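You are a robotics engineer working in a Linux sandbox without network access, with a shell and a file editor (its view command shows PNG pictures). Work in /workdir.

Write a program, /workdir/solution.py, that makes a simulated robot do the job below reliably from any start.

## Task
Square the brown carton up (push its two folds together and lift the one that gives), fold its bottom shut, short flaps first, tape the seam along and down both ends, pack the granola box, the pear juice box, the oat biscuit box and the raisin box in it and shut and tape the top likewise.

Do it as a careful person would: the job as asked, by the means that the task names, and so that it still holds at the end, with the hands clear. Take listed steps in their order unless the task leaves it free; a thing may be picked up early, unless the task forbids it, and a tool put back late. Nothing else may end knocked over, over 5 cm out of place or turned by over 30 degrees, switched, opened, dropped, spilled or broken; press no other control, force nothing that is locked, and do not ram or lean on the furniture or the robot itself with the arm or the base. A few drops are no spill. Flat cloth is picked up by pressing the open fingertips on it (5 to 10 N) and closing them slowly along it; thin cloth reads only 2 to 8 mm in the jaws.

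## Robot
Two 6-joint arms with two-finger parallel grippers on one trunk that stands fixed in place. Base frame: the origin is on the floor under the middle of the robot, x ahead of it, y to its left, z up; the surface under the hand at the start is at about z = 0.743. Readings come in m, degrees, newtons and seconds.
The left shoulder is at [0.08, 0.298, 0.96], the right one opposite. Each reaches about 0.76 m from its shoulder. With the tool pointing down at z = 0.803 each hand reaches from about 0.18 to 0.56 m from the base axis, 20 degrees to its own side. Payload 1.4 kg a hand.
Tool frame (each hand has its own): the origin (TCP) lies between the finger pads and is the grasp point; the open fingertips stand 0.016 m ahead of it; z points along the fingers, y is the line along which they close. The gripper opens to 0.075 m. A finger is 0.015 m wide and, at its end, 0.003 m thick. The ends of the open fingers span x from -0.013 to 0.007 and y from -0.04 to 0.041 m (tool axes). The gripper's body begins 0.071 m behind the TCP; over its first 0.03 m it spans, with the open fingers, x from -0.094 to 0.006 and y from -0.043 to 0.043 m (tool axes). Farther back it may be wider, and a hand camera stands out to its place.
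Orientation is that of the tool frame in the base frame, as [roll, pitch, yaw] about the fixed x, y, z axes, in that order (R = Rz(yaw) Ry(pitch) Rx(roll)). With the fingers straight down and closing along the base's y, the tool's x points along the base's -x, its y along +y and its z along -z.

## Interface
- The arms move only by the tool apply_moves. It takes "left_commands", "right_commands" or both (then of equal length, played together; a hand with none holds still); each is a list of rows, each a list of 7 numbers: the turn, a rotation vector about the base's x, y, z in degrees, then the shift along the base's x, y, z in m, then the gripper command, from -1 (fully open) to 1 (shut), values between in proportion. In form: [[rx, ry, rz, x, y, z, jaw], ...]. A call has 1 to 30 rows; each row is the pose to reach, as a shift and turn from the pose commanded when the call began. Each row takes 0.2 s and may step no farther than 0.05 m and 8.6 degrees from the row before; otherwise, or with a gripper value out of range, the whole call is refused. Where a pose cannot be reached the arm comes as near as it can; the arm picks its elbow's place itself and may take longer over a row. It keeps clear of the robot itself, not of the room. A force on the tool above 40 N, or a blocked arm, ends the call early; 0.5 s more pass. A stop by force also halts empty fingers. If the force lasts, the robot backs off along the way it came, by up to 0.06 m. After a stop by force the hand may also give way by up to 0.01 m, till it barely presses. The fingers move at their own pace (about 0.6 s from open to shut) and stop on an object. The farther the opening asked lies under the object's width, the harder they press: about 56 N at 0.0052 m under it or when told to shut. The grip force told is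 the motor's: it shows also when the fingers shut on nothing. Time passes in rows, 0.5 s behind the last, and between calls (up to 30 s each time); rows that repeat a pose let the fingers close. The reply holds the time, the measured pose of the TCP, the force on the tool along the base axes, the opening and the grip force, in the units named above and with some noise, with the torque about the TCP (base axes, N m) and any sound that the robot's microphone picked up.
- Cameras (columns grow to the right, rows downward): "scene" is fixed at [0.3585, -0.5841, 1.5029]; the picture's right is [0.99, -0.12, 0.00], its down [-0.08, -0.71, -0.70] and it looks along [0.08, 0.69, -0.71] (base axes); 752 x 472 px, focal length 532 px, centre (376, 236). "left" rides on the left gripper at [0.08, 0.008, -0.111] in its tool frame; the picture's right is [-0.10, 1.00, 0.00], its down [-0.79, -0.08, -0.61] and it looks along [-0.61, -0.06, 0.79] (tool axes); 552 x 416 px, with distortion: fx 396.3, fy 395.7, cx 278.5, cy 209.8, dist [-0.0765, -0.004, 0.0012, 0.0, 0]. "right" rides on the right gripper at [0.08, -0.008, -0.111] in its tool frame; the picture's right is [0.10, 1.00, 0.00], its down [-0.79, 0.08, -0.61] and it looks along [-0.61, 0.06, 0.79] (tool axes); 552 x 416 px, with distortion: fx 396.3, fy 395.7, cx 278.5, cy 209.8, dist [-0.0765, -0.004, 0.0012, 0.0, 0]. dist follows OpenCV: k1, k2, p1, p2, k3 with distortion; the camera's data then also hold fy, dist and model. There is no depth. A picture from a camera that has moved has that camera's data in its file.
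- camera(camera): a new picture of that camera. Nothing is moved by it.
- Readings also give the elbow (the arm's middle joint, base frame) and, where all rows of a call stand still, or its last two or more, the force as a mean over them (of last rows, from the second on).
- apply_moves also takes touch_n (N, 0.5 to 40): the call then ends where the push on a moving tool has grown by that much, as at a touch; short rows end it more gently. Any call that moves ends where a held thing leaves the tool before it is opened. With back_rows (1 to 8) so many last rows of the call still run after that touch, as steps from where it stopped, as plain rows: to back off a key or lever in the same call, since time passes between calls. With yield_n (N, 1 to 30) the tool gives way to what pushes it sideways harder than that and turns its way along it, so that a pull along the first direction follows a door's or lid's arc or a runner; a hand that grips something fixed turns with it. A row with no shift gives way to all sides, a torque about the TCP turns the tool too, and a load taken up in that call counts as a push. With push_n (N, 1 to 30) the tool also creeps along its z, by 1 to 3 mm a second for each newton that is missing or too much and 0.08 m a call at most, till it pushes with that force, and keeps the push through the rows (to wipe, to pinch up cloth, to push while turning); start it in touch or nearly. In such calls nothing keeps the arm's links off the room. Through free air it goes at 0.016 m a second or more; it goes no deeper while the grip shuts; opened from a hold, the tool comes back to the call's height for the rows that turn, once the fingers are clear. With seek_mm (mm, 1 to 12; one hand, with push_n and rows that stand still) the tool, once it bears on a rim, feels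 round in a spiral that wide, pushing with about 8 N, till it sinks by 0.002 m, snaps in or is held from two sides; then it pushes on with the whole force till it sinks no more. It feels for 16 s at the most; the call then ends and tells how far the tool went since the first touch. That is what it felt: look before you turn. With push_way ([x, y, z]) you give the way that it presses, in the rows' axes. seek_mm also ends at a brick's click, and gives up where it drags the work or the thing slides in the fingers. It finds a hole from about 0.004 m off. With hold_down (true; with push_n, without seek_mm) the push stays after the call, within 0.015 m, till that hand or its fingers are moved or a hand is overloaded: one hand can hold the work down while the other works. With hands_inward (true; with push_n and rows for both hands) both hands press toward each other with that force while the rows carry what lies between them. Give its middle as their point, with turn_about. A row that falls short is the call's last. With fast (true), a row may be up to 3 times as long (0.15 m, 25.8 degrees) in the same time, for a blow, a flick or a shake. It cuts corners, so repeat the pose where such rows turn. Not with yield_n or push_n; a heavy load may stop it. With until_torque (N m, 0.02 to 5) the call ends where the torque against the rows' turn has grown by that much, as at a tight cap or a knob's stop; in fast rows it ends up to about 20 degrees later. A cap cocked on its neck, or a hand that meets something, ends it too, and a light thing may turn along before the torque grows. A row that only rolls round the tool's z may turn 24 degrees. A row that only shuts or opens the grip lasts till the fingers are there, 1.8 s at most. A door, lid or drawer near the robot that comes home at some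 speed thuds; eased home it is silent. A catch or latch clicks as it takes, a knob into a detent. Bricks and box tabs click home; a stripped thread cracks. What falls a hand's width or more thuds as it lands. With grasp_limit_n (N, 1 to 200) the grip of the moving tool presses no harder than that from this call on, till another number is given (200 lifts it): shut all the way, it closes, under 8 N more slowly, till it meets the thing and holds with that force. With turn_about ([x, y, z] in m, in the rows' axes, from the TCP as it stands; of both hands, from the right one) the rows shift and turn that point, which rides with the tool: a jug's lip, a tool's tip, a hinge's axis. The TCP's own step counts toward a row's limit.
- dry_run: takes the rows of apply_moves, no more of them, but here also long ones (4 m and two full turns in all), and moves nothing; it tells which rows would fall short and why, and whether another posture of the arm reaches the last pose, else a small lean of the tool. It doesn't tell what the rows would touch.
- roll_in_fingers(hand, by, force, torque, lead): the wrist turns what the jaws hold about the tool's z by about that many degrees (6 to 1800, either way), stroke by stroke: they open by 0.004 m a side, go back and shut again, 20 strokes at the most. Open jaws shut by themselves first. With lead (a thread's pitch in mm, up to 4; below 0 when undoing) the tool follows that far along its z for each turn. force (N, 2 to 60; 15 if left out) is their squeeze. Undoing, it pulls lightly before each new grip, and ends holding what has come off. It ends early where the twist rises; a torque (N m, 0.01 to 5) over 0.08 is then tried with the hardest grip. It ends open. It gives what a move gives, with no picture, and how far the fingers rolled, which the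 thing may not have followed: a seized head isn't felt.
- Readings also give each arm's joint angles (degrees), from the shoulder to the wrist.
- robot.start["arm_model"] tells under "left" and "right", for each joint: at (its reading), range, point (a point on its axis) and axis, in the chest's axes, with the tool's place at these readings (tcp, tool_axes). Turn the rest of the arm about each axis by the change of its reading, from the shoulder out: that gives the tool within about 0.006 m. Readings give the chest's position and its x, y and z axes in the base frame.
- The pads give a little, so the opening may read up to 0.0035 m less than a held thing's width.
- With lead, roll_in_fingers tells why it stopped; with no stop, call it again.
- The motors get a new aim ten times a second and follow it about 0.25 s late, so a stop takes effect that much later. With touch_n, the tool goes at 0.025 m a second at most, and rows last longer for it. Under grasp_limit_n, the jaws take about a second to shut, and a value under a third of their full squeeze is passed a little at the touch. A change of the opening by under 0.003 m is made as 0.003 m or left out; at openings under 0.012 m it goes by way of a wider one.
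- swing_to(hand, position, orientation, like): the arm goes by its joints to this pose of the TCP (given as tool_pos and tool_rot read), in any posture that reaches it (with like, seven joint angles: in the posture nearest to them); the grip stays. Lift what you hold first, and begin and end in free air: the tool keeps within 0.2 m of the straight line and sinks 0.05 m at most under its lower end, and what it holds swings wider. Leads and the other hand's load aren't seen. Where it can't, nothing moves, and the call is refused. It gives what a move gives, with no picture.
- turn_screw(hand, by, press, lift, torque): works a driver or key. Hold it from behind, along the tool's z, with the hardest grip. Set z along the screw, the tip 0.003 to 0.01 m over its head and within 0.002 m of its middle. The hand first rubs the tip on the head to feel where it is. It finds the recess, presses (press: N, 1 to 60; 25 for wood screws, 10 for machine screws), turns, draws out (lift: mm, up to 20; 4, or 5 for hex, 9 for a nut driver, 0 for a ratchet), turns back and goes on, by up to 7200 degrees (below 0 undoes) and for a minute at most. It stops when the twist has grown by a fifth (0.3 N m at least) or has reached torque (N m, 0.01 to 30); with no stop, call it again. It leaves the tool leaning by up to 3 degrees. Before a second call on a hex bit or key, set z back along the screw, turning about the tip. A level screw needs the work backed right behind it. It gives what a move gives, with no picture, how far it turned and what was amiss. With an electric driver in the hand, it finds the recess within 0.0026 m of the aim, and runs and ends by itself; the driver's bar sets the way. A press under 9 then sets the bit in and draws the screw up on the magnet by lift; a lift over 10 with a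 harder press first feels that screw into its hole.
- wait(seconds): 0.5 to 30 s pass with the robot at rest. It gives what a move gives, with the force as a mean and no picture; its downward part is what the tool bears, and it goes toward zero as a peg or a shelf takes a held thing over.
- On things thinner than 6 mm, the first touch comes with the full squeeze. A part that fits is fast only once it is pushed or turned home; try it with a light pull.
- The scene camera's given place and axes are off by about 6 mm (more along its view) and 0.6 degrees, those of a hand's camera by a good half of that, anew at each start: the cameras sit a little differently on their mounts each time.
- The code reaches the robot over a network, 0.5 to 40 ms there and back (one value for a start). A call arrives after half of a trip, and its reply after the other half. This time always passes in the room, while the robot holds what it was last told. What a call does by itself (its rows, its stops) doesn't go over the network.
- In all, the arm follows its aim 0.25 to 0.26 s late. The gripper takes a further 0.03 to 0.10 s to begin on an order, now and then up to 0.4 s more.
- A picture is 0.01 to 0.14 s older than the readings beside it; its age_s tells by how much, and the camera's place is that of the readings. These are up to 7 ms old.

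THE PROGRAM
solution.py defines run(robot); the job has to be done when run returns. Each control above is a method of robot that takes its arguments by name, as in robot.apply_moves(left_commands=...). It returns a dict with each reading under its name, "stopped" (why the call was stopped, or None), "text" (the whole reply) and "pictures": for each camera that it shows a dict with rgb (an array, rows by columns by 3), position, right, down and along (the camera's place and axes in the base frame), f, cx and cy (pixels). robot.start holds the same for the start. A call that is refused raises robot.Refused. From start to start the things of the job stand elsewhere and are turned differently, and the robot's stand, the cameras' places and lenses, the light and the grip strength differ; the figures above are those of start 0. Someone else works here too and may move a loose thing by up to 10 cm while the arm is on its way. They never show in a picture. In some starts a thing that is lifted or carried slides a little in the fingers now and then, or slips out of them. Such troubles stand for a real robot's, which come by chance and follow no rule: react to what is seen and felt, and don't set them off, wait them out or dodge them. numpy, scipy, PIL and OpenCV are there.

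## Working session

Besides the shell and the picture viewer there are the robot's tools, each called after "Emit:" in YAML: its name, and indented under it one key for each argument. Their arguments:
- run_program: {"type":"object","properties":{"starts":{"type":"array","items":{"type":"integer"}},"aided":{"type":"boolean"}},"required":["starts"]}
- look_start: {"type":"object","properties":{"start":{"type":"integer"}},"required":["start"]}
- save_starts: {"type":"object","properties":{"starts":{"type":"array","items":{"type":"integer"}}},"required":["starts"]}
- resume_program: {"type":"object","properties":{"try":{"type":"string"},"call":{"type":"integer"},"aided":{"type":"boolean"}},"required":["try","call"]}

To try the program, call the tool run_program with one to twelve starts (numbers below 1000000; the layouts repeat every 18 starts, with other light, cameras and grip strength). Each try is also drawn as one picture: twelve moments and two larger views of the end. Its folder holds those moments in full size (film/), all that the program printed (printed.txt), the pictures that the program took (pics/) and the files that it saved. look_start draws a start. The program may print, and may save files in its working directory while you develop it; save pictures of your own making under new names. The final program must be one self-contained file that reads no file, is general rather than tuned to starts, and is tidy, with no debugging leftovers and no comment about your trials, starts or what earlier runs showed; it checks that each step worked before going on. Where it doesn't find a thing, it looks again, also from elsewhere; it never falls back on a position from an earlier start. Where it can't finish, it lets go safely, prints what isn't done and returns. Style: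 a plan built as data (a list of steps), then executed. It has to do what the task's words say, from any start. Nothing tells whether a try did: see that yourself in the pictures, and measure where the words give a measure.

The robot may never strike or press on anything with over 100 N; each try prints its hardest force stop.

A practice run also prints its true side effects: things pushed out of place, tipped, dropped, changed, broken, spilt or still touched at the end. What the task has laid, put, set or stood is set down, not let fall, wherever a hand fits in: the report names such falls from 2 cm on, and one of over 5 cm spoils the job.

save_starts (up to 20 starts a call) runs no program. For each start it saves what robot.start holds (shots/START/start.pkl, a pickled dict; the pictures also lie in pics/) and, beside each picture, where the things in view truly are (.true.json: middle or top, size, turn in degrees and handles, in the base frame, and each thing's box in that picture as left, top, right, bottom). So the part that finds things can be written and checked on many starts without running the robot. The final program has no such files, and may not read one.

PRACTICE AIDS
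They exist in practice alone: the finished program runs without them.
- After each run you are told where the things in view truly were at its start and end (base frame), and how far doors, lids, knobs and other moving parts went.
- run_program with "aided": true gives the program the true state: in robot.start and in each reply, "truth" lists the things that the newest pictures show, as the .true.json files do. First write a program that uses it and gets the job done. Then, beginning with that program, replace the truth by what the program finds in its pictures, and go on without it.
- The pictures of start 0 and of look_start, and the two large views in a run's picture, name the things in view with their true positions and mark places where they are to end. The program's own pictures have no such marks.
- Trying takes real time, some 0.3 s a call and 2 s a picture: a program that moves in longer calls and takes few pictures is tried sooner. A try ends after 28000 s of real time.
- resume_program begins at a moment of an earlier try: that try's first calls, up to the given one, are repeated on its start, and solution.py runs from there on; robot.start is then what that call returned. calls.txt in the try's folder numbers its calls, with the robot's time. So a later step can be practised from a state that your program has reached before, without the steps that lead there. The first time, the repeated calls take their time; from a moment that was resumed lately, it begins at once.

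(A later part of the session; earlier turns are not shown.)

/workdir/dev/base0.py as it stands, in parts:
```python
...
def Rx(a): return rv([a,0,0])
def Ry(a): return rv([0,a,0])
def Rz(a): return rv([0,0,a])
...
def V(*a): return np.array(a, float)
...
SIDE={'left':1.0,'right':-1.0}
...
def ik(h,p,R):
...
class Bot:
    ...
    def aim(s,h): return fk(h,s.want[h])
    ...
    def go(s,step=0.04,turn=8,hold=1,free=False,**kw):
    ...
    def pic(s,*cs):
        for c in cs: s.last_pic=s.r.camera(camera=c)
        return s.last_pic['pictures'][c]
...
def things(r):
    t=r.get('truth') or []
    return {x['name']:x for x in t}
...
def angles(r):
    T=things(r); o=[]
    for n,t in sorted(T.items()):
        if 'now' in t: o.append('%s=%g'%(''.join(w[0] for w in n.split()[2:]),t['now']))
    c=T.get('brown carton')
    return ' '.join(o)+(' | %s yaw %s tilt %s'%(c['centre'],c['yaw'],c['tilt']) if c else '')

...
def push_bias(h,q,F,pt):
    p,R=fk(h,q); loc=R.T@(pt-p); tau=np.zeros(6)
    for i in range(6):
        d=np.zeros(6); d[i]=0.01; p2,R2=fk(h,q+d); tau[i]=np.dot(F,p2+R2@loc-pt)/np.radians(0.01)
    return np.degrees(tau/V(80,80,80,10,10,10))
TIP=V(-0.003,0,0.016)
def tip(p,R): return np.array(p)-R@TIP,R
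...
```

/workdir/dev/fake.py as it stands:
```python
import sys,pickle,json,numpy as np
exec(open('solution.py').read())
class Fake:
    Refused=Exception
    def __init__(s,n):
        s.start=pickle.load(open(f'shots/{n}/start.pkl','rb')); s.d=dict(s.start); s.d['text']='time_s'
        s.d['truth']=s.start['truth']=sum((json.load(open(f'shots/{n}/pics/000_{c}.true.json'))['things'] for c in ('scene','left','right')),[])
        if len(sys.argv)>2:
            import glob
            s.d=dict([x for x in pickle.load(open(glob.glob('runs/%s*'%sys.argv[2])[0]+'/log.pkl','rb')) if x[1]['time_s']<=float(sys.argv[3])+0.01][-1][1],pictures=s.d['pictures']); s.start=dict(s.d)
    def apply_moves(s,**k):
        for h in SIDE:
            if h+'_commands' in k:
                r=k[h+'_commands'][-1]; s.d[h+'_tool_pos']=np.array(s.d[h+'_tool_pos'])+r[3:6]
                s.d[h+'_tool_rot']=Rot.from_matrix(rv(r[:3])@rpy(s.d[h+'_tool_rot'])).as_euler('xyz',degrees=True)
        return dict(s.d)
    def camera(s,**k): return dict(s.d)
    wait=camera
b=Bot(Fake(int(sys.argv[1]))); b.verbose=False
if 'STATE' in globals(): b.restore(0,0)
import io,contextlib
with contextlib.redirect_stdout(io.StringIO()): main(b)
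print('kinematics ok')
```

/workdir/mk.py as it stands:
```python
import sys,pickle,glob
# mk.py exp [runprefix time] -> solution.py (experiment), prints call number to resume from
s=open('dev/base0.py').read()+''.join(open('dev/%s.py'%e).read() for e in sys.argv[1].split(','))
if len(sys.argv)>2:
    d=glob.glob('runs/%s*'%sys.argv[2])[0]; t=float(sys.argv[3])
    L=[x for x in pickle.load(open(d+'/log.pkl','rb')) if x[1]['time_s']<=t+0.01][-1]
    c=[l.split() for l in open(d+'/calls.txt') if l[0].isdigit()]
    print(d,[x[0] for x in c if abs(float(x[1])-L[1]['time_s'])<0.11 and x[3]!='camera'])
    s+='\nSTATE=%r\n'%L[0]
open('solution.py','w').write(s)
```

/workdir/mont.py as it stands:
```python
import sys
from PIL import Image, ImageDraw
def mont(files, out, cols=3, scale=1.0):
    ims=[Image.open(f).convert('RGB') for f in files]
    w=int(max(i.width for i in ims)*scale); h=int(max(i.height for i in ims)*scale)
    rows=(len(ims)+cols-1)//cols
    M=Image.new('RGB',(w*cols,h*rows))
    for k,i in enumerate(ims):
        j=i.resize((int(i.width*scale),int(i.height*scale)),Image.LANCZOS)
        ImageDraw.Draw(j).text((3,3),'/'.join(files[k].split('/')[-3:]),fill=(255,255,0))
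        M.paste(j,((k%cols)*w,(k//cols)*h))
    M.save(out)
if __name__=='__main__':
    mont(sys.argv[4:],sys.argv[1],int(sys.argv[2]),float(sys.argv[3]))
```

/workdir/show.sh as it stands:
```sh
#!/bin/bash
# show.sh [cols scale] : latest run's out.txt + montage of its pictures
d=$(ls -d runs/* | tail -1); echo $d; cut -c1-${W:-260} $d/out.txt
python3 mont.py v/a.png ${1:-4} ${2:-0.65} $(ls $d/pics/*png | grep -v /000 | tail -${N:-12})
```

Emit:
resume_program:
  try: "runs/013_start14"
  call: 46
  aided: true

```text
start 14: the program ran to its end; ended at 50 s after 23 calls; force stops 0; side effects: none; picture: runs/014_start14/film.png
truly, at the start (base frame, m): brown carton middle [0.406, -0.132, 0.732], turned -104.0 degrees; granola box middle [0.365, 0.134, 0.749], turned 25.0 degrees; brown carton inside top [0.362, -0.121, 0.819], turned -104.0 degrees; pear juice box middle [0.308, 0.313, 0.749], turned 147.0 degrees; oat biscuit box middle [0.606, 0.206, 0.746], turned 83.0 degrees; raisin box middle [0.521, 0.278, 0.743], turned 93.0 degrees; brown carton left bottom flap middle [0.327, -0.076, 0.739], turned to 0.0 degrees (shut 90.0, open 0.0); brown carton front bottom flap middle [0.315, -0.109, 0.732], turned to 0.0 degrees (shut 90.0, open 0.0); brown carton left wall middle [0.414, -0.098, 0.739], turned to 2.0 degrees (shut 90.0, open 0.0); brown carton back bottom flap middle [0.272, -0.274, 0.742], turned to 0.0 degrees (shut 90.0, open 0.0); brown carton right bottom flap middle [0.267, -0.309, 0.735], turned to -0.0 degrees (shut 90.0, open 0.0); brown carton back wall middle [0.363, -0.297, 0.742], turned to 178.0 degrees (shut 90.0, open 0.0); brown carton left top flap middle [0.502, -0.121, 0.739], turned to 0.0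 degrees (shut 90.0, open 0.0); brown carton front top flap middle [0.497, -0.156, 0.732], turned to 0.0 degrees (shut 90.0, open 0.0); brown carton right wall middle [0.355, -0.331, 0.735], turned to 2.0 degrees (shut 90.0, open 0.0); brown carton back top flap middle [0.454, -0.32, 0.742], turned to 0.0 degrees (shut 90.0, open 0.0)
truly, at the end (base frame, m): brown carton middle [0.418, -0.071, 0.732], turned -102.0 degrees; granola box middle [0.365, 0.137, 0.749], turned 23.0 degrees; pear juice box middle [0.308, 0.313, 0.749], turned 147.0 degrees; oat biscuit box middle [0.606, 0.206, 0.746], turned 83.0 degrees; raisin box middle [0.521, 0.278, 0.743], turned 93.0 degrees; brown carton left wall middle [0.441, 0.031, 0.818], turned to 78.2 degrees (shut 90.0, open 0.0); brown carton left top flap middle [0.529, 0.012, 0.818], turned to -0.0 degrees (shut 90.0, open 0.0); brown carton left bottom flap middle [0.353, 0.049, 0.818], turned to 1.4 degrees (shut 90.0, open 0.0); brown carton right wall middle [0.388, -0.207, 0.817], turned to 78.2 degrees (shut 90.0, open 0.0); brown carton right bottom flap middle [0.301, -0.188, 0.817], turned to -0.0 degrees (shut 90.0, open 0.0); brown carton right top flap middle [0.476, -0.226, 0.817], turned to -0.0 degrees (shut 90.0, open 0.0); brown carton back wall middle [0.411, -0.105, 0.903], turned to 101.8 degrees (shut 90.0, open 0.0); brown carton back bottom flap middle [0.319, -0.085, 0.903], turned to -0.0 degrees (shut 90.0, open 0.0); brown carton back top flap middle [0.502, -0.125, 0.903], turned to -0.0 degrees (shut 90.0, open 0.0); brown carton front bottom flap middle [0.327, -0.051, 0.733], turned to 0.2 degrees (shut 90.0, open 0.0); red tape gun middle [0.546, -0.501, 0.76], turned -19.0 degrees
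truly, parts that move: brown carton left bottom flap turns from 90 (shut) to 0 (open) degrees: 0 at the start, 0 to 1.6 on the way, 1.4 at the end; brown carton front bottom flap turns from 90 (shut) to 0 (open) degrees: 0 at the start, 0 to 0.2 on the way, 0.2 at the end; brown carton left wall turns from 90 (shut) to 0 (open) degrees: 2 at the start, 2 to 135 on the way, 78.2 at the end; brown carton back bottom flap turns from 90 (shut) to 0 (open) degrees: 0 at the start, 0 to 0 on the way, -0 at the end; brown carton right bottom flap turns from 90 (shut) to 0 (open) degrees: -0 at the start, -0 to -0 on the way, -0 at the end; brown carton back wall turns from 90 (shut) to 0 (open) degrees: 178 at the start, 45 to 178 on the way, 101.8 at the end; brown carton left top flap turns from 90 (shut) to 0 (open) degrees: 0 at the start, 0 to 0 on the way, -0 at the end; brown carton front top flap turns from 90 (shut) to 0 (open) degrees: 0 at the start, 0 to 0.2 on the way, 0.2 at the end
```

```bash
cd /workdir && N=8 W=170 ./show.sh 4 0.5 | grep -v ' l \['
```

```text
runs/014_start14
  t=34.6 r [ 0.392 -0.19   0.893] err [ -0.   1. -11.] lag [ 0.1  0.9 -0.5  0.1  0.5 -0.3] F [-4.7 -2.9 -0.4] op 0.0
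0 105 bbf=-0 btf=-0 bw=73.6 fbf=0.2 lbf=0 ltf=-0 lw=106.4 rbf=-0 rtf=-0 rw=106.4 | [0.409, -0.11, 0.732] yaw -104.0 tilt 0
  t=35.8 r [ 0.396 -0.174  0.884] err [ -2.  -2. -14.] lag [ 0.4  0.7 -0.8  0.1  0.2  0.3] F [-5.3 -3.7 -0.1] op 0.0
0 112 bbf=-0 btf=-0 bw=67.7 fbf=0.2 ftf=0 lbf=0 ltf=-0 lw=112.3 rbf=-0 rtf=-0 rw=112.3 | [0.409, -0.108, 0.732] yaw -104.0 tilt 0
  t=37.0 r [ 0.4   -0.155  0.871] err [ -3.  -3. -16.] lag [ 0.3  0.3 -0.8 -0.2 -0.   0.3] F [-5.5 -4.  -0.6] op 0.0
0 120 bbf=-0 btf=-0 bw=62.7 fbf=0.2 ftf=0 lbf=0 ltf=-0 lw=117.3 rbf=-0 rtf=-0 rw=117.3 | [0.411, -0.099, 0.732] yaw -104.0 tilt 0
  t=38.1 r [ 0.41  -0.132  0.855] err [  1.  -4. -15.] lag [ 0.4 -0.2  0.7 -0.8 -0.4  0.4] F [-6.8 -4.4  0.6] op 0.0
0 130 bbf=-0 btf=-0 bw=55.3 fbf=0.2 ftf=0 lbf=-0 ltf=-0 lw=124.7 rbf=-0 rtf=-0 rw=124.7 | [0.417, -0.086, 0.732] yaw -103.0 tilt 0
  t=39.3 r [ 0.411 -0.124  0.845] err [ -2. -17.  -5.] lag [ 1.1  1.2  0.5 -3.3 -1.8  0.8] F [-5.3 -6.6  6.2] op 0.0
0 140 bbf=-0 btf=-0 bw=50.1 fbf=0.2 ftf=0 lbf=-0 ltf=-0 lw=129.9 rbf=-0 rtf=-0 rw=129.9 | [0.418, -0.085, 0.734] yaw -103.0 tilt 1
  t=40.5 r [ 0.411 -0.121  0.833] err [ -7. -30.   8.] lag [ 1.7  2.   1.5 -7.4 -3.6  1.5] F [-4.7 -9.5 10.1] op 0.0
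0 150 bbf=-0 btf=-0 bw=45 fbf=0.2 ftf=0 lbf=-0 ltf=-0 lw=135 rbf=-0 rtf=-0 rw=135 | [0.418, -0.085, 0.737] yaw -103.0 tilt 2
  t=41.8 r [ 0.404 -0.125  0.856] err [-7. -8. -4.] lag [-0.3 -0.6 -0.5 -1.5 -1.9 -0.4] F [ 3.9  2.7 -0.4] op 0.0
0 135 bbf=-0 btf=-0 bw=58.4 fbf=0.2 ftf=0.2 lbf=1.6 ltf=-0 lw=121.6 rbf=-0 rtf=-0 rw=121.6 | [0.418, -0.071, 0.732] yaw -102.0 tilt 0
  t=43.0 r [ 0.399 -0.154  0.885] err [-4. -3. -3.] lag [-0.3 -0.1 -0.7 -0.4 -1.  -0.5] F [4.8 2.3 1. ] op 0.0
0 120 bbf=-0 btf=-0 bw=72.8 fbf=0.2 ftf=0.2 lbf=1.4 ltf=-0 lw=107.2 rbf=-0 rtf=-0 rw=107.2 | [0.418, -0.071, 0.732] yaw -102.0 tilt 0
  t=44.1 r [ 0.391 -0.194  0.904] err [-2. -3. -0.] lag [ 0.1  0.3 -0.5 -0.2 -0.3 -0.5] F [3.5 1.7 1.6] op 0.0
0 105 bbf=-0 btf=-0 bw=89 fbf=0.2 ftf=0.2 lbf=1.4 ltf=-0 lw=91 rbf=-0 rtf=-0 rw=91 | [0.418, -0.071, 0.732] yaw -102.0 tilt 0
  t=45.3 r [ 0.382 -0.234  0.908] err [ 0.  0. -3.] lag [ 0.1 -0.6  0.2 -0.1  0.2 -0.6] F [3.3 1.8 1.1] op 0.0
0 90 bbf=-0 btf=-0 bw=100.5 fbf=0.2 ftf=0.2 lbf=1.4 ltf=-0 lw=79.5 rbf=-0 rtf=-0 rw=79.5 | [0.418, -0.071, 0.732] yaw -102.0 tilt 0
  t=47.5 r [ 0.366 -0.292  0.937] err [-1. -0. -3.] lag [ 0.1 -0.4 -0.2  0.   0.2  0.2] F [4.  1.7 1.4] op 0.0
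bbf=-0 btf=-0 bw=101.8 fbf=0.2 lbf=1.4 ltf=-0 lw=78.2 rbf=-0 rtf=-0 rw=78.2 | [0.418, -0.071, 0.732] yaw -102.0 tilt 0
bbf=-0 btf=-0 bw=101.8 fbf=0.2 lbf=1.4 ltf=-0 lw=78.2 rbf=-0 rtf=-0 rw=78.2 | [0.418, -0.071, 0.732] yaw -102.0 tilt 0
```

View /workdir/v/a.png

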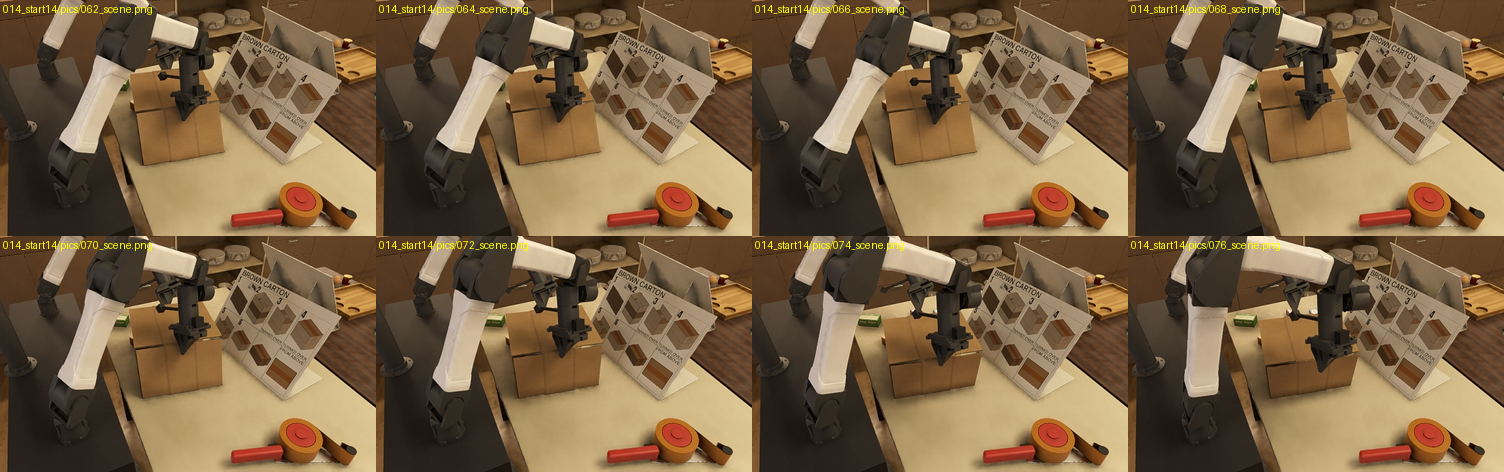

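```bash
cd /workdir
cat > /tmp/q.py <<'EOF'
import sys; sys.path.insert(0,'/workdir/dev')
from base0 import *
def side(h,yaw,pit,gam,flip):
    s=SIDE[h]
    return Rz(yaw+90)@Ry(pit)@Rx(s*(90-gam))@Rz(s*90*flip)
def marg(c,yaw,pit,gam,flip):
    X=Rz(yaw)@V(1,0,0)
    return min(ik(h,*tip(c-SIDE[h]*X*0.122,side(h,yaw,pit,gam,flip)))[1] for h in SIDE)
for (y,yaw) in ((0,-90),(-0.088,-102),(0,-70),(0.08,-70)):
  for flip in (1,-1):
    for gam in (20,35):
      print('y',y,'yaw',yaw,'flip',flip,'gam',gam,'toolx',side('left',-90,180,gam,flip)[:,0].round(1))
      for z in (0.79,0.835,0.89,0.93):
        o=[]
        for x in (0.36,0.42,0.48,0.54):
            ok=[p for p in range(60,260,2) if marg(V(x,y,z),yaw,p,gam,flip)>5]
            o.append('%3d-%3d'%(min(ok),max(ok)) if ok else '   -   ')
        print('   ',z,*o)
EOF
python3 /tmp/q.py
```

```text
y 0 yaw -90 flip 1 gam 20 toolx [-0.   0.3 -0.9]
    0.79 130-236 122-224 112-212 102-198
    0.835 124-232 116-220 108-210  98-196
    0.89 114-224 106-214 100-204  92-192
    0.93 104-218 100-210  94-200  88-188
y 0 yaw -90 flip 1 gam 35 toolx [-0.   0.6 -0.8]
    0.79 132-230 124-218 116-208 108-194
    0.835 126-226 118-216 110-204 102-192
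    0.89 122-218 108-210 102-200  96-188
    0.93 116-212 102-204  96-194  92-184
y 0 yaw -90 flip -1 gam 20 toolx [-0.  -0.3  0.9]
    0.79 118-246 108-232  98-220  88-202
    0.835 114-240 104-228  96-216  86-202
    0.89 106-232  98-222  90-212  80-198
    0.93  98-226  92-216  86-206  76-194
y 0 yaw -90 flip -1 gam 35 toolx [-0.  -0.6  0.8]
    0.79 124-238 116-226 106-214  96-198
    0.835 120-232 110-222 102-210  94-198
    0.89 110-224 104-216  96-206  88-194
    0.93 102-218  98-210  90-200  84-190
y -0.088 yaw -102 flip 1 gam 20 toolx [-0.   0.3 -0.9]
    0.79 128-226 126-210 120-192 112-172
    0.835 134-222 120-208 114-192 106-170
    0.89 130-218 110-204 106-188 100-168
    0.93 122-212 102-198 100-184  94-166
y -0.088 yaw -102 flip 1 gam 35 toolx [-0.   0.6 -0.8]
    0.79 148-218 130-206 122-190 116-174
    0.835 146-214 122-202 116-188 110-172
    0.89 136-210 120-198 108-186 102-170
    0.93 128-204 114-194 100-182  96-166
y -0.088 yaw -102 flip -1 gam 20 toolx [-0.  -0.3  0.9]
    0.79 114-234 112-218 106-194  98-156
    0.835 110-230 108-214 102-196  94-158
    0.89 104-224 102-210  96-192  90-160
    0.93  98-220  96-206  92-188  84-158
y -0.088 yaw -102 flip -1 gam 35 toolx [-0.  -0.6  0.8]
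    0.79 126-224 122-212 114-192 106-168
    0.835 120-222 116-208 110-194 102-168
    0.89 118-216 108-204 102-190  96-166
    0.93 114-210 100-198  96-186  90-164
y 0 yaw -70 flip 1 gam 20 toolx [-0.   0.3 -0.9]
    0.79    -       -       -       -   
    0.835    -       -       -       -   
    0.89    -       -       -       -   
    0.93    -       -       -       -   
y 0 yaw -70 flip 1 gam 35 toolx [-0.   0.6 -0.8]
    0.79 160-200 158-188 170-176    -   
    0.835 156-196 128-184 122-174 114-120
    0.89 142-188 122-178 112-124 106-120
    0.93 130-182 114-172 102-124  98-120
y 0 yaw -70 flip -1 gam 20 toolx [-0.  -0.3  0.9]
    0.79    -       -       -       -   
    0.835    -       -       -       -   
    0.89    -       -    116-126    -   
    0.93    -    114-128 112-120    -   
y 0 yaw -70 flip -1 gam 35 toolx [-0.  -0.6  0.8]
    0.79    -       -    132-134 120-136
    0.835    -       -    124-134 114-136
    0.89    -    122-130 112-134 104-136
    0.93    -    110-130 104-134  96-136
y 0.08 yaw -70 flip 1 gam 20 toolx [-0.   0.3 -0.9]
    0.79 160-204 144-188 134-170    -   
    0.835 160-200 134-186 126-170 118-118
    0.89 152-194 130-180 114-166 108-118
    0.93 140-188 124-176 106-162 100-118
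y 0.08 yaw -70 flip 1 gam 35 toolx [-0.   0.6 -0.8]
    0.79 162-206 138-192 130-178 122-160
    0.835 158-202 138-190 122-176 116-160
    0.89 146-196 132-184 112-172 106-156
    0.93 134-190 124-180 104-168 100-152
y 0.08 yaw -70 flip -1 gam 20 toolx [-0.  -0.3  0.9]
    0.79 138-210 134-188 124-150    -   
    0.835 132-206 128-186 118-152 106-114
    0.89 126-198 116-180 108-152  98-116
    0.93 124-194 106-176  98-150  90-114
y 0.08 yaw -70 flip -1 gam 35 toolx [-0.  -0.6  0.8]
    0.79 144-210 136-194 126-170 116-144
    0.835 150-206 128-192 120-172 110-146
    0.89 146-200 116-186 110-168 102-144
    0.93 136-194 108-182 102-166  96-142
```

```bash
cd /workdir && cat > dev/e8.py <<'EOF'
U=V(0,0,1)
def side(h,yaw,pit,gam=30):
    s=SIDE[h]
    return Rz(yaw+90)@Ry(pit)@Rx(s*(90-gam))@Rz(-s*90)
def both(c,yaw,pit,half,*jaw):
    X=Rz(yaw)@V(1,0,0)
    return {h:(*tip(c-SIDE[h]*X*half,side(h,yaw,pit)),*jaw) for h in SIDE}
def squeeze(b,yaw,F):
    X=Rz(yaw)@V(1,0,0)
    for h in SIDE:
        p,R=b.aim(h); b.bias[h]=push_bias(h,b.want[h],SIDE[h]*X*F,p+R@TIP)
def main(b):
    c=V(0.4145,-0.090,0.83); yaw=-102
    b.go(**both(c+U*0.10,yaw,140,0.19,-1),free=True)
    b.go(**both(c,yaw,118,0.17))
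    b.go(**both(c,yaw,118,0.122),step=0.015)
    squeeze(b,yaw,6); b.go(**both(c,yaw,118,0.122),hold=3)
    b.pic('left','right','scene'); print(angles(b.last_pic))
    e=V(0.43,-0.04,0.731+0.135)
    for k in np.linspace(0,1,5)[1:]:
        squeeze(b,yaw+12*k,6)
        b.go(**both(c+(e-c)*k+U*(0.05*math.sin(k*math.pi)+0.02*k),yaw+12*k,118+90*k,0.122),turn=6,hold=0)
        b.pic('scene'); print(angles(b.last_pic))
    b.go(**both(e,-90,208,0.122),step=0.01,hold=2); b.pic('scene'); print(angles(b.last_pic))
    squeeze(b,-90,0)
    b.go(**both(e,-90,208,0.16),step=0.015); b.pic('left','right','scene'); print(angles(b.last_pic))
EOF
python3 mk.py e8 014 47.5 && python3 dev/fake.py 14 014 47.5
```

```text
runs/014_start14 ['67']
kinematics ok
```

Emit:
resume_program:
  try: "runs/014_start14"
  call: 67
  aided: true

```text
start 14: the program ran to its end; ended at 65 s after 21 calls; force stops 0; side effects: bp carton right top is still touched; picture: runs/015_start14/film.png
truly, at the start (base frame, m): brown carton middle [0.406, -0.132, 0.732], turned -104.0 degrees; granola box middle [0.365, 0.134, 0.749], turned 25.0 degrees; brown carton inside top [0.362, -0.121, 0.819], turned -104.0 degrees; pear juice box middle [0.308, 0.313, 0.749], turned 147.0 degrees; oat biscuit box middle [0.606, 0.206, 0.746], turned 83.0 degrees; raisin box middle [0.521, 0.278, 0.743], turned 93.0 degrees; brown carton left bottom flap middle [0.327, -0.076, 0.739], turned to 0.0 degrees (shut 90.0, open 0.0); brown carton front bottom flap middle [0.315, -0.109, 0.732], turned to 0.0 degrees (shut 90.0, open 0.0); brown carton left wall middle [0.414, -0.098, 0.739], turned to 2.0 degrees (shut 90.0, open 0.0); brown carton back bottom flap middle [0.272,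 -0.274, 0.742], turned to 0.0 degrees (shut 90.0, open 0.0); brown carton right bottom flap middle [0.267, -0.309, 0.735], turned to -0.0 degrees (shut 90.0, open 0.0); brown carton back wall middle [0.363, -0.297, 0.742], turned to 178.0 degrees (shut 90.0, open 0.0); brown carton left top flap middle [0.502, -0.121, 0.739], turned to 0.0 degrees (shut 90.0, open 0.0); brown carton front top flap middle [0.497, -0.156, 0.732], turned to 0.0 degrees (shut 90.0, open 0.0); brown carton right wall middle [0.355, -0.331, 0.735], turned to 2.0 degrees (shut 90.0, open 0.0); brown carton back top flap middle [0.454, -0.32, 0.742], turned to 0.0 degrees (shut 90.0, open 0.0)
truly, at the end (base frame, m): brown carton middle [0.407, -0.091, 0.74], turned -92.0 degrees; granola box middle [0.365, 0.137, 0.749], turned 23.0 degrees; pear juice box middle [0.308, 0.313, 0.749], turned 147.0 degrees; brown carton left wall middle [0.422, 0.044, 0.825], turned to 98.9 degrees (shut 90.0, open 0.0); brown carton right wall middle [0.412, -0.2, 0.826], turned to 98.9 degrees (shut 90.0, open 0.0); brown carton right top flap middle [0.501, -0.203, 0.816], turned to 0.3 degrees (shut 90.0, open 0.0); brown carton left top flap middle [0.511, 0.039, 0.816], turned to 0.4 degrees (shut 90.0, open 0.0); brown carton back wall middle [0.426, -0.065, 0.911], turned to 81.1 degrees (shut 90.0, open 0.0); brown carton left bottom flap middle [0.333, 0.046, 0.835], turned to 1.2 degrees (shut 90.0, open 0.0); brown carton back top flap middle [0.519, -0.069, 0.9], turned to 0.7 degrees (shut 90.0, open 0.0); brown carton right bottom flap middle [0.322, -0.196, 0.835], turned to -0.0 degrees (shut 90.0, open 0.0); brown carton back bottom flap middle [0.333, -0.061, 0.92], turned to 0.1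 degrees (shut 90.0, open 0.0); brown carton front top flap middle [0.501, -0.095, 0.734], turned to 4.7 degrees (shut 90.0, open 0.0); brown carton front bottom flap middle [0.314, -0.087, 0.75], turned to 0.1 degrees (shut 90.0, open 0.0); leaflet middle [0.734, -0.142, 0.863], turned -84.0 degrees; red tape gun middle [0.546, -0.501, 0.76], turned -19.0 degrees
truly, parts that move: brown carton left bottom flap turns from 90 (shut) to 0 (open) degrees: 0 at the start, 0 to 1.6 on the way, 1.2 at the end; brown carton front bottom flap turns from 90 (shut) to 0 (open) degrees: 0 at the start, 0 to 0.2 on the way, 0.1 at the end; brown carton left wall turns from 90 (shut) to 0 (open) degrees: 2 at the start, 2 to 135 on the way, 98.9 at the end; brown carton back bottom flap turns from 90 (shut) to 0 (open) degrees: 0 at the start, 0 to 0.1 on the way, 0.1 at the end; brown carton right bottom flap turns from 90 (shut) to 0 (open) degrees: -0 at the start, -0 to -0 on the way, -0 at the end; brown carton back wall turns from 90 (shut) to 0 (open) degrees: 178 at the start, 45 to 178 on the way, 81.1 at the end; brown carton left top flap turns from 90 (shut) to 0 (open) degrees: 0 at the start, 0 to 0.4 on the way, 0.4 at the end; brown carton front top flap turns from 90 (shut) to 0 (open) degrees: 0 at the start, 0 to 4.7 on the way, 4.7 at the end
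```

```bash
cd /workdir && N=12 W=170 ./show.sh 4 0.55
```

```text
runs/015_start14
  t=50.8 l [0.448 0.109 0.932] err [-2. -0. -7.] lag [ 0.1 -0.5 -0.6  0.3  0.4 -0.1] F [ 4.9  0.1 -1.1] op 0.075
  t=50.8 r [ 0.364 -0.286  0.934] err [-2.  0. -4.] lag [-0.  -0.2 -0.1 -0.7 -1.1 -0.1] F [ 2.5 -2.3 -1.7] op 0.075
  t=53.0 l [0.439 0.092 0.829] err [-5.  2. -6.] lag [-0.2 -0.3 -1.  -0.2  0.3  0.1] F [1.  0.4 1.7] op 0.075
  t=53.0 r [ 0.365 -0.266  0.831] err [-3.  0. -4.] lag [ 0.2 -0.2 -0.  -2.3 -0.4  0.8] F [-0.5 -2.1  1.8] op 0.075
  t=54.5 l [0.437 0.051 0.834] err [ 3.  7. -1.] lag [-1.1 -0.1 -0.2 -0.  -0.2  0.1] F [1.6 4.6 2.9] op 0.0747
  t=54.5 r [ 0.377 -0.222  0.834] err [-1. -3. -1.] lag [ 0.6  0.  -0.1 -0.6  0.1  0.1] F [-1.2 -4.2  3.6] op 0.0747
  t=55.9 l [0.436 0.049 0.834] err [ 2.  6. -1.] lag [-2.7 -0.1 -0.5  0.7  1.9  0.4] F [4.3 9.8 2.7] op 0.0747
  t=55.9 r [ 0.376 -0.221  0.834] err [-1. -2. -1.] lag [ 1.7  0.  -0.1 -0.2 -1.8 -0.1] F [-0.9 -9.5  2.8] op 0.0747
bbf=-0 btf=-0 bw=92.3 fbf=0.2 ftf=0.2 lbf=1.4 ltf=-0 lw=87.7 rbf=-0 rtf=-0 rw=87.7
  t=57.7 l [0.437 0.06  0.887] err [ 4.  4. -1.] lag [-2.4 -0.2  0.1  0.3  1.9 -1.3] F [-0.1  7.8 -2.7] op 0.075
  t=57.7 r [ 0.398 -0.213  0.89 ] err [ 7. -3.  3.] lag [ 1.7 -0.2  0.9  2.  -2.1 -0.1] F [-1.  -8.1 -2.6] op 0.0747
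bbf=0 btf=-0 bw=88 fbf=0.2 lbf=1.4 ltf=-0 lw=92 rbf=-0 rtf=-0 rw=92
  t=59.2 l [0.435 0.068 0.913] err [ 2. -1. -5.] lag [-1.7 -1.   0.3  0.7  2.  -1.7] F [-0.7  4.1 -3.1] op 0.075
  t=59.2 r [ 0.409 -0.2    0.922] err [ 4. -2.  4.] lag [ 1.7  0.3  0.3  2.4 -1.2  0.4] F [-4.  -4.1  0.5] op 0.075
bbf=0 btf=-0 bw=77.7 fbf=0.2 lbf=1.4 ltf=-0 lw=102.3 rbf=-0 rtf=-0 rw=102.3 | [0.409, -0.093, 0.739] yaw -95.0 tilt 2
  t=60.8 l [0.432 0.072 0.924] err [-2. -9.  6.] lag [-0.5  0.5 -0.5  1.5  0.5 -0.1] F [-4.3 -1.2  0.8] op 0.075
  t=60.8 r [ 0.42  -0.177  0.924] err [0. 9. 7.] lag [ 0.1  0.2  0.8  0.5 -0.5  0.9] F [-3.2  1.4  1.8] op 0.0747
bbf=0.1 btf=0 bw=81.8 fbf=0.1 lbf=1.4 ltf=-0 lw=98.2 rbf=-0 rtf=-0 rw=98.2 | [0.407, -0.083, 0.733] yaw -94.0 tilt 1
  t=62.4 l [0.436 0.087 0.902] err [ 1. -7.  6.] lag [-0.7  0.3 -0.3  0.9  0.   0.3] F [-5.7  1.2  1.6] op 0.075
  t=62.4 r [ 0.443 -0.164  0.928] err [ 8. 11. 33.] lag [ 0.5  2.3  1.2 -1.6  3.7  1.7] F [-3.8 -0.7  9. ] op 0.0745
bbf=0.1 btf=3.3 bw=75.2 fbf=0.1 lbf=1.3 ltf=0.1 lw=104.8 rbf=-0 rtf=-0 rw=104.8
  t=64.0 l [0.435 0.09  0.897] err [ 0. -5. 21.] lag [-1.3  1.2 -0.6 -2.1 -3.1 -0.6] F [-2.   5.4  7.2] op 0.075
  t=64.0 r [ 0.444 -0.162  0.925] err [ 9. 13. 50.] lag [ 0.4  3.5  0.5 -4.2  7.1  2.9] F [-3.3 -2.4 14.5] op 0.0742
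bbf=0.1 btf=5.8 bw=73.7 fbf=0.1 lbf=1.3 ltf=0 lw=106.3 rbf=-0 rtf=-0.1 rw=106.3
  t=65.3 l [0.437 0.132 0.878] err [ 2. -0.  2.] lag [ 0.   0.   0.4 -0.1 -0.3 -0. ] F [-4.3 -2.2  1.8] op 0.075
  t=65.3 r [ 0.454 -0.203  0.92 ] err [19. 10. 45.] lag [-0.9  3.6  1.  -1.   8.5  3.9] F [-8.4  5.3 12.5] op 0.074
bbf=0.1 btf=0.7 bw=81.1 fbf=0.1 ftf=4.7 lbf=1.2 ltf=0.4 lw=98.9 rbf=-0 rtf=0.3 rw=98.9 | [0.407, -0.091, 0.74] yaw -92.0 tilt 6
```

View /workdir/v/a.png

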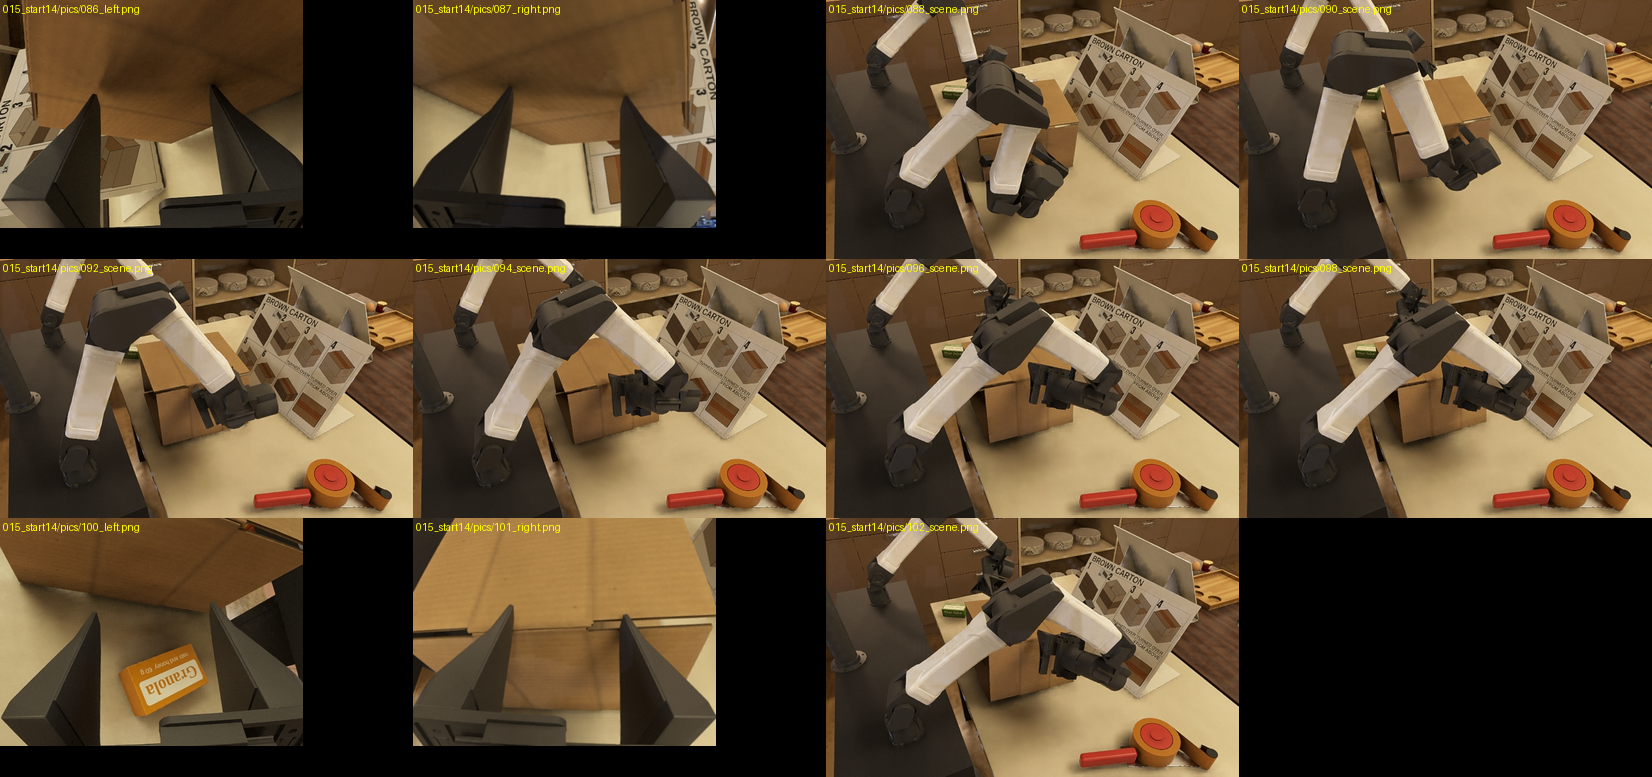

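```bash
cd /workdir && cat > dev/e9.py <<'EOF'
def main(b):
    c=V(0.4145,-0.090,0.83); yaw=-102
    def z(): b.pic('scene'); T=things(b.last_pic); return [(k[13:],T[k]['centre']) for k in T if k.endswith(('right wall','back wall','back top flap','back bottom flap'))]
    b.verbose=False
    for F in (6,9,12,16,20):
        squeeze(b,yaw,F); b.go(**both(c,yaw,118,0.122),hold=2); print(F,z())
        b.verbose=True
        b.go(**both(c+U*0.03,yaw,118,0.122),hold=3,step=0.01); print(F,z())
        b.verbose=False
        b.go(**both(c+U*0.03,yaw,118,0.122),hold=8); print(F,z())
        b.go(**both(c,yaw,118,0.122),hold=1,step=0.01)
EOF
python3 mk.py e8,e9 015 55.9
```

```text
runs/015_start14 ['71']
```

Emit:
resume_program:
  try: "runs/015_start14"
  call: 71
  aided: true

```text
start 14: the program ran to its end; ended at 90 s after 35 calls; force stops 0; side effects: bp carton right is still touched; bp carton left is still touched; picture: runs/016_start14/film.png
truly, at the start (base frame, m): brown carton middle [0.406, -0.132, 0.732], turned -104.0 degrees; granola box middle [0.365, 0.134, 0.749], turned 25.0 degrees; brown carton inside top [0.362, -0.121, 0.819], turned -104.0 degrees; pear juice box middle [0.308, 0.313, 0.749], turned 147.0 degrees; oat biscuit box middle [0.606, 0.206, 0.746], turned 83.0 degrees; raisin box middle [0.521, 0.278, 0.743], turned 93.0 degrees; brown carton left bottom flap middle [0.327, -0.076, 0.739], turned to 0.0 degrees (shut 90.0, open 0.0); brown carton front bottom flap middle [0.315, -0.109, 0.732], turned to 0.0 degrees (shut 90.0, open 0.0); brown carton left wall middle [0.414, -0.098, 0.739], turned to 2.0 degrees (shut 90.0, open 0.0); brown carton back bottom flap middle [0.272, -0.274, 0.742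], turned to 0.0 degrees (shut 90.0, open 0.0); brown carton right bottom flap middle [0.267, -0.309, 0.735], turned to -0.0 degrees (shut 90.0, open 0.0); brown carton back wall middle [0.363, -0.297, 0.742], turned to 178.0 degrees (shut 90.0, open 0.0); brown carton left top flap middle [0.502, -0.121, 0.739], turned to 0.0 degrees (shut 90.0, open 0.0); brown carton front top flap middle [0.497, -0.156, 0.732], turned to 0.0 degrees (shut 90.0, open 0.0); brown carton right wall middle [0.355, -0.331, 0.735], turned to 2.0 degrees (shut 90.0, open 0.0); brown carton back top flap middle [0.454, -0.32, 0.742], turned to 0.0 degrees (shut 90.0, open 0.0)
truly, at the end (base frame, m): pear juice box middle [0.308, 0.313, 0.749], turned 147.0 degrees; oat biscuit box middle [0.606, 0.206, 0.746], turned 83.0 degrees; brown carton left wall middle [0.437, 0.031, 0.819], turned to 86.5 degrees (shut 90.0, open 0.0); brown carton right wall middle [0.409, -0.211, 0.819], turned to 86.4 degrees (shut 90.0, open 0.0); brown carton right bottom flap middle [0.319, -0.201, 0.819], turned to -0.0 degrees (shut 90.0, open 0.0); brown carton left bottom flap middle [0.348, 0.04, 0.82], turned to 1.4 degrees (shut 90.0, open 0.0); brown carton left top flap middle [0.527, 0.02, 0.819], turned to -0.0 degrees (shut 90.0, open 0.0); brown carton right top flap middle [0.498, -0.222, 0.819], turned to -0.0 degrees (shut 90.0, open 0.0); brown carton back wall middle [0.423, -0.096, 0.906], turned to 93.6 degrees (shut 90.0, open 0.0); brown carton back bottom flap middle [0.329, -0.084, 0.906], turned to 0.0 degrees (shut 90.0, open 0.0); brown carton back top flap middle [0.516, -0.107, 0.906], turned to -0.0 degrees (shut 90.0, open 0.0); brown carton front bottom flap middle [0.33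, -0.074, 0.733], turned to 0.2 degrees (shut 90.0, open 0.0); red tape gun middle [0.546, -0.501, 0.76], turned -19.0 degrees; leaflet middle [0.734, -0.142, 0.863], turned -84.0 degrees
truly, parts that move: brown carton left bottom flap turns from 90 (shut) to 0 (open) degrees: 0 at the start, 0 to 1.4 on the way, 1.4 at the end; brown carton front bottom flap turns from 90 (shut) to 0 (open) degrees: 0 at the start, 0 to 0.2 on the way, 0.2 at the end; brown carton left wall turns from 90 (shut) to 0 (open) degrees: 2 at the start, 2 to 88.8 on the way, 86.5 at the end; brown carton back bottom flap turns from 90 (shut) to 0 (open) degrees: 0 at the start, 0 to 0 on the way, 0 at the end; brown carton right bottom flap turns from 90 (shut) to 0 (open) degrees: -0 at the start, -0 to -0 on the way, -0 at the end; brown carton back wall turns from 90 (shut) to 0 (open) degrees: 178 at the start, 91.3 to 178 on the way, 93.6 at the end; brown carton left top flap turns from 90 (shut) to 0 (open) degrees: 0 at the start, 0 to 0 on the way, -0 at the end; brown carton front top flap turns from 90 (shut) to 0 (open) degrees: 0 at the start, 0 to 0.5 on the way, 0.5 at the end
```

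```bash
cd /workdir && N=12 W=190 ./show.sh 4 0.55
```

```text
runs/016_start14
6 [('right wall', [0.391, -0.206, 0.819]), ('back wall', [0.417, -0.09, 0.906]), ('back bottom flap', [0.325, -0.07, 0.906]), ('back top flap', [0.508, -0.11, 0.906])]
  t=59.0 l [0.435 0.049 0.858] err [ 1.  6. -7.] lag [-2.6 -0.6 -0.6 -0.1  2.6 -0.2] F [ 4.7  8.4 -4.2] op 0.075
  t=59.0 r [ 0.375 -0.221  0.862] err [-2. -1. -3.] lag [ 1.7 -0.5 -0.3  0.5 -2.   0.1] F [-0.6 -7.5 -4.2] op 0.075
6 [('right wall', [0.392, -0.206, 0.843]), ('back wall', [0.43, -0.091, 0.926]), ('back bottom flap', [0.34, -0.07, 0.939]), ('back top flap', [0.521, -0.111, 0.913])]
6 [('right wall', [0.392, -0.206, 0.843]), ('back wall', [0.43, -0.091, 0.926]), ('back bottom flap', [0.339, -0.07, 0.939]), ('back top flap', [0.521, -0.111, 0.913])]
9 [('right wall', [0.398, -0.208, 0.819]), ('back wall', [0.422, -0.091, 0.906]), ('back bottom flap', [0.33, -0.072, 0.906]), ('back top flap', [0.514, -0.11, 0.906])]
  t=65.8 l [0.434 0.048 0.855] err [  1.   5. -10.] lag [-3.3 -1.  -0.3 -0.5  3.6 -0.9] F [ 4.9  9.4 -5.4] op 0.075
  t=65.8 r [ 0.374 -0.22   0.863] err [-4. -1. -2.] lag [ 2.2 -0.1 -0.9  1.3 -3.3  0.2] F [ -1.7 -10.   -5. ] op 0.0747
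9 [('right wall', [0.389, -0.205, 0.846]), ('back wall', [0.417, -0.086, 0.929]), ('back bottom flap', [0.326, -0.066, 0.93]), ('back top flap', [0.509, -0.107, 0.927])]
9 [('right wall', [0.389, -0.205, 0.846]), ('back wall', [0.418, -0.086, 0.928]), ('back bottom flap', [0.326, -0.066, 0.931]), ('back top flap', [0.509, -0.107, 0.926])]
12 [('right wall', [0.4, -0.209, 0.819]), ('back wall', [0.424, -0.091, 0.906]), ('back bottom flap', [0.332, -0.072, 0.906]), ('back top flap', [0.516, -0.11, 0.906])]
  t=72.6 l [0.432 0.047 0.854] err [ -1.   4. -11.] lag [-4.1 -0.8 -0.6 -1.   4.6 -1.4] F [ 5.6 12.9 -5. ] op 0.075
  t=72.6 r [ 0.376 -0.22   0.863] err [-1. -1. -2.] lag [ 2.7 -0.  -0.4  1.1 -4.4  0.3] F [ -1.5 -13.1  -3.6] op 0.0747
12 [('right wall', [0.392, -0.206, 0.846]), ('back wall', [0.419, -0.088, 0.928]), ('back bottom flap', [0.327, -0.069, 0.931]), ('back top flap', [0.511, -0.106, 0.925])]
12 [('right wall', [0.392, -0.206, 0.846]), ('back wall', [0.419, -0.088, 0.928]), ('back bottom flap', [0.327, -0.069, 0.931]), ('back top flap', [0.511, -0.106, 0.925])]
16 [('right wall', [0.401, -0.209, 0.819]), ('back wall', [0.423, -0.092, 0.906]), ('back bottom flap', [0.331, -0.074, 0.906]), ('back top flap', [0.515, -0.11, 0.906])]
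  t=79.5 l [0.432 0.046 0.854] err [ -2.   3. -11.] lag [-5.1 -1.1 -0.5 -0.2  5.7 -1.5] F [ 6.3 15.5 -5.2] op 0.075
  t=79.5 r [ 0.374 -0.219  0.861] err [-3.  1. -4.] lag [ 3.4 -0.6 -0.5  2.3 -5.6  1.2] F [ -2.4 -16.4  -4.8] op 0.0747
16 [('right wall', [0.391, -0.206, 0.844]), ('back wall', [0.418, -0.087, 0.927]), ('back bottom flap', [0.326, -0.068, 0.929]), ('back top flap', [0.51, -0.107, 0.925])]
16 [('right wall', [0.391, -0.206, 0.844]), ('back wall', [0.418, -0.087, 0.927]), ('back bottom flap', [0.326, -0.068, 0.929]), ('back top flap', [0.51, -0.107, 0.925])]
20 [('right wall', [0.402, -0.209, 0.819]), ('back wall', [0.423, -0.091, 0.906]), ('back bottom flap', [0.331, -0.074, 0.906]), ('back top flap', [0.516, -0.108, 0.906])]
  t=86.3 l [0.427 0.045 0.851] err [ -7.   2. -14.] lag [-6.1 -1.3 -0.9 -0.6  6.6 -1.8] F [ 6.7 20.4 -5.8] op 0.075
  t=86.3 r [ 0.377 -0.219  0.864] err [-0.  0. -1.] lag [ 4.2 -0.4 -0.3  3.5 -7.1  0.9] F [ -2.8 -19.8  -4.1] op 0.0747
20 [('right wall', [0.395, -0.207, 0.846]), ('back wall', [0.419, -0.09, 0.926]), ('back bottom flap', [0.327, -0.074, 0.93]), ('back top flap', [0.511, -0.106, 0.922])]
20 [('right wall', [0.395, -0.207, 0.846]), ('back wall', [0.419, -0.09, 0.925]), ('back bottom flap', [0.327, -0.074, 0.93]), ('back top flap', [0.511, -0.106, 0.921])]
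```

```bash
cd /workdir && cat > dev/e9.py <<'EOF'
def main(b):
    c=V(0.4145,-0.090,0.83); yaw=-102; F=14
    squeeze(b,yaw,F); b.go(**both(c,yaw,118,0.122),hold=2)
    b.go(**both(c+U*0.05,yaw,118,0.122),hold=0,step=0.02)
    e=V(0.43,-0.04,0.731+0.135)
    for k in np.linspace(0,1,5)[1:]:
        squeeze(b,yaw+12*k,F)
        p=c+(e-c)*k; p[2]=0.731+(0.175 if k<1 else 0.16)
        b.go(**both(p,yaw+12*k,118+90*k,0.122),turn=6,hold=0)
        b.pic('scene'); print(angles(b.last_pic))
    squeeze(b,-90,10)
    b.go(**both(e,-90,208,0.122),step=0.01,hold=2); b.pic('scene'); print(angles(b.last_pic))
    squeeze(b,-90,0)
    b.go(**both(e,-90,208,0.16),step=0.015); b.pic('left','right','scene'); print(angles(b.last_pic))
EOF
python3 mk.py e8,e9 015 55.9;  python3 dev/fake.py 14 015 55.9
```

```text
runs/015_start14 ['71']
kinematics ok
```

Emit:
resume_program:
  try: "runs/015_start14"
  call: 71
  aided: true

```text
start 14: the program ran to its end; ended at 67 s after 16 calls; force stops 0; side effects: bp carton back top is still touched; picture: runs/017_start14/film.png
truly, at the start (base frame, m): brown carton middle [0.406, -0.132, 0.732], turned -104.0 degrees; granola box middle [0.365, 0.134, 0.749], turned 25.0 degrees; brown carton inside top [0.362, -0.121, 0.819], turned -104.0 degrees; pear juice box middle [0.308, 0.313, 0.749], turned 147.0 degrees; oat biscuit box middle [0.606, 0.206, 0.746], turned 83.0 degrees; raisin box middle [0.521, 0.278, 0.743], turned 93.0 degrees; brown carton left bottom flap middle [0.327, -0.076, 0.739], turned to 0.0 degrees (shut 90.0, open 0.0); brown carton front bottom flap middle [0.315, -0.109, 0.732], turned to 0.0 degrees (shut 90.0, open 0.0); brown carton left wall middle [0.414, -0.098, 0.739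], turned to 2.0 degrees (shut 90.0, open 0.0); brown carton back bottom flap middle [0.272, -0.274, 0.742], turned to 0.0 degrees (shut 90.0, open 0.0); brown carton right bottom flap middle [0.267, -0.309, 0.735], turned to -0.0 degrees (shut 90.0, open 0.0); brown carton back wall middle [0.363, -0.297, 0.742], turned to 178.0 degrees (shut 90.0, open 0.0); brown carton left top flap middle [0.502, -0.121, 0.739], turned to 0.0 degrees (shut 90.0, open 0.0); brown carton front top flap middle [0.497, -0.156, 0.732], turned to 0.0 degrees (shut 90.0, open 0.0); brown carton right wall middle [0.355, -0.331, 0.735], turned to 2.0 degrees (shut 90.0, open 0.0); brown carton back top flap middle [0.454, -0.32, 0.742], turned to 0.0 degrees (shut 90.0, open 0.0)
truly, at the end (base frame, m): brown carton middle [0.417, -0.086, 0.762], turned -90.0 degrees; granola box middle [0.366, 0.145, 0.749], turned 16.0 degrees; pear juice box middle [0.308, 0.313, 0.749], turned 147.0 degrees; brown carton right wall middle [0.417, -0.138, 0.851], turned to 124.9 degrees (shut 90.0, open 0.0); brown carton back wall middle [0.417, 0.044, 0.876], turned to 55.1 degrees (shut 90.0, open 0.0); brown carton right top flap middle [0.507, -0.139, 0.85], turned to 0.5 degrees (shut 90.0, open 0.0); brown carton left wall middle [0.418, 0.096, 0.788], turned to 124.9 degrees (shut 90.0, open 0.0); brown carton back top flap middle [0.511, 0.043, 0.875], turned to 1.9 degrees (shut 90.0, open 0.0); brown carton left top flap middle [0.507, 0.096, 0.788], turned to -0.5 degrees (shut 90.0, open 0.0); brown carton right bottom flap middle [0.327, -0.138, 0.85], turned to -0.0 degrees (shut 90.0, open 0.0); brown carton back bottom flap middle [0.324, 0.044, 0.876], turned to 0.1 degrees (shut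 90.0, open 0.0); brown carton left bottom flap middle [0.328, 0.096, 0.789], turned to 1.3 degrees (shut 90.0, open 0.0); brown carton front top flap middle [0.511, -0.086, 0.763], turned to 1.1 degrees (shut 90.0, open 0.0); brown carton front bottom flap middle [0.323, -0.086, 0.763], turned to 0.5 degrees (shut 90.0, open 0.0); leaflet middle [0.734, -0.142, 0.863], turned -84.0 degrees; red tape gun middle [0.546, -0.501, 0.76], turned -19.0 degrees
truly, parts that move: brown carton left bottom flap turns from 90 (shut) to 0 (open) degrees: 0 at the start, 0 to 1.4 on the way, 1.3 at the end; brown carton front bottom flap turns from 90 (shut) to 0 (open) degrees: 0 at the start, 0 to 0.6 on the way, 0.5 at the end; brown carton left wall turns from 90 (shut) to 0 (open) degrees: 2 at the start, 2 to 124.9 on the way, 124.9 at the end; brown carton back bottom flap turns from 90 (shut) to 0 (open) degrees: 0 at the start, 0 to 0.1 on the way, 0.1 at the end; brown carton right bottom flap turns from 90 (shut) to 0 (open) degrees: -0 at the start, -0 to -0 on the way, -0 at the end; brown carton back wall turns from 90 (shut) to 0 (open) degrees: 178 at the start, 55.1 to 178 on the way, 55.1 at the end; brown carton left top flap turns from 90 (shut) to 0 (open) degrees: 0 at the start, -0.5 to 0 on the way, -0.5 at the end; brown carton front top flap turns from 90 (shut) to 0 (open) degrees: 0 at the start, 0 to 1.1 on the way, 1.1 at the end
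```

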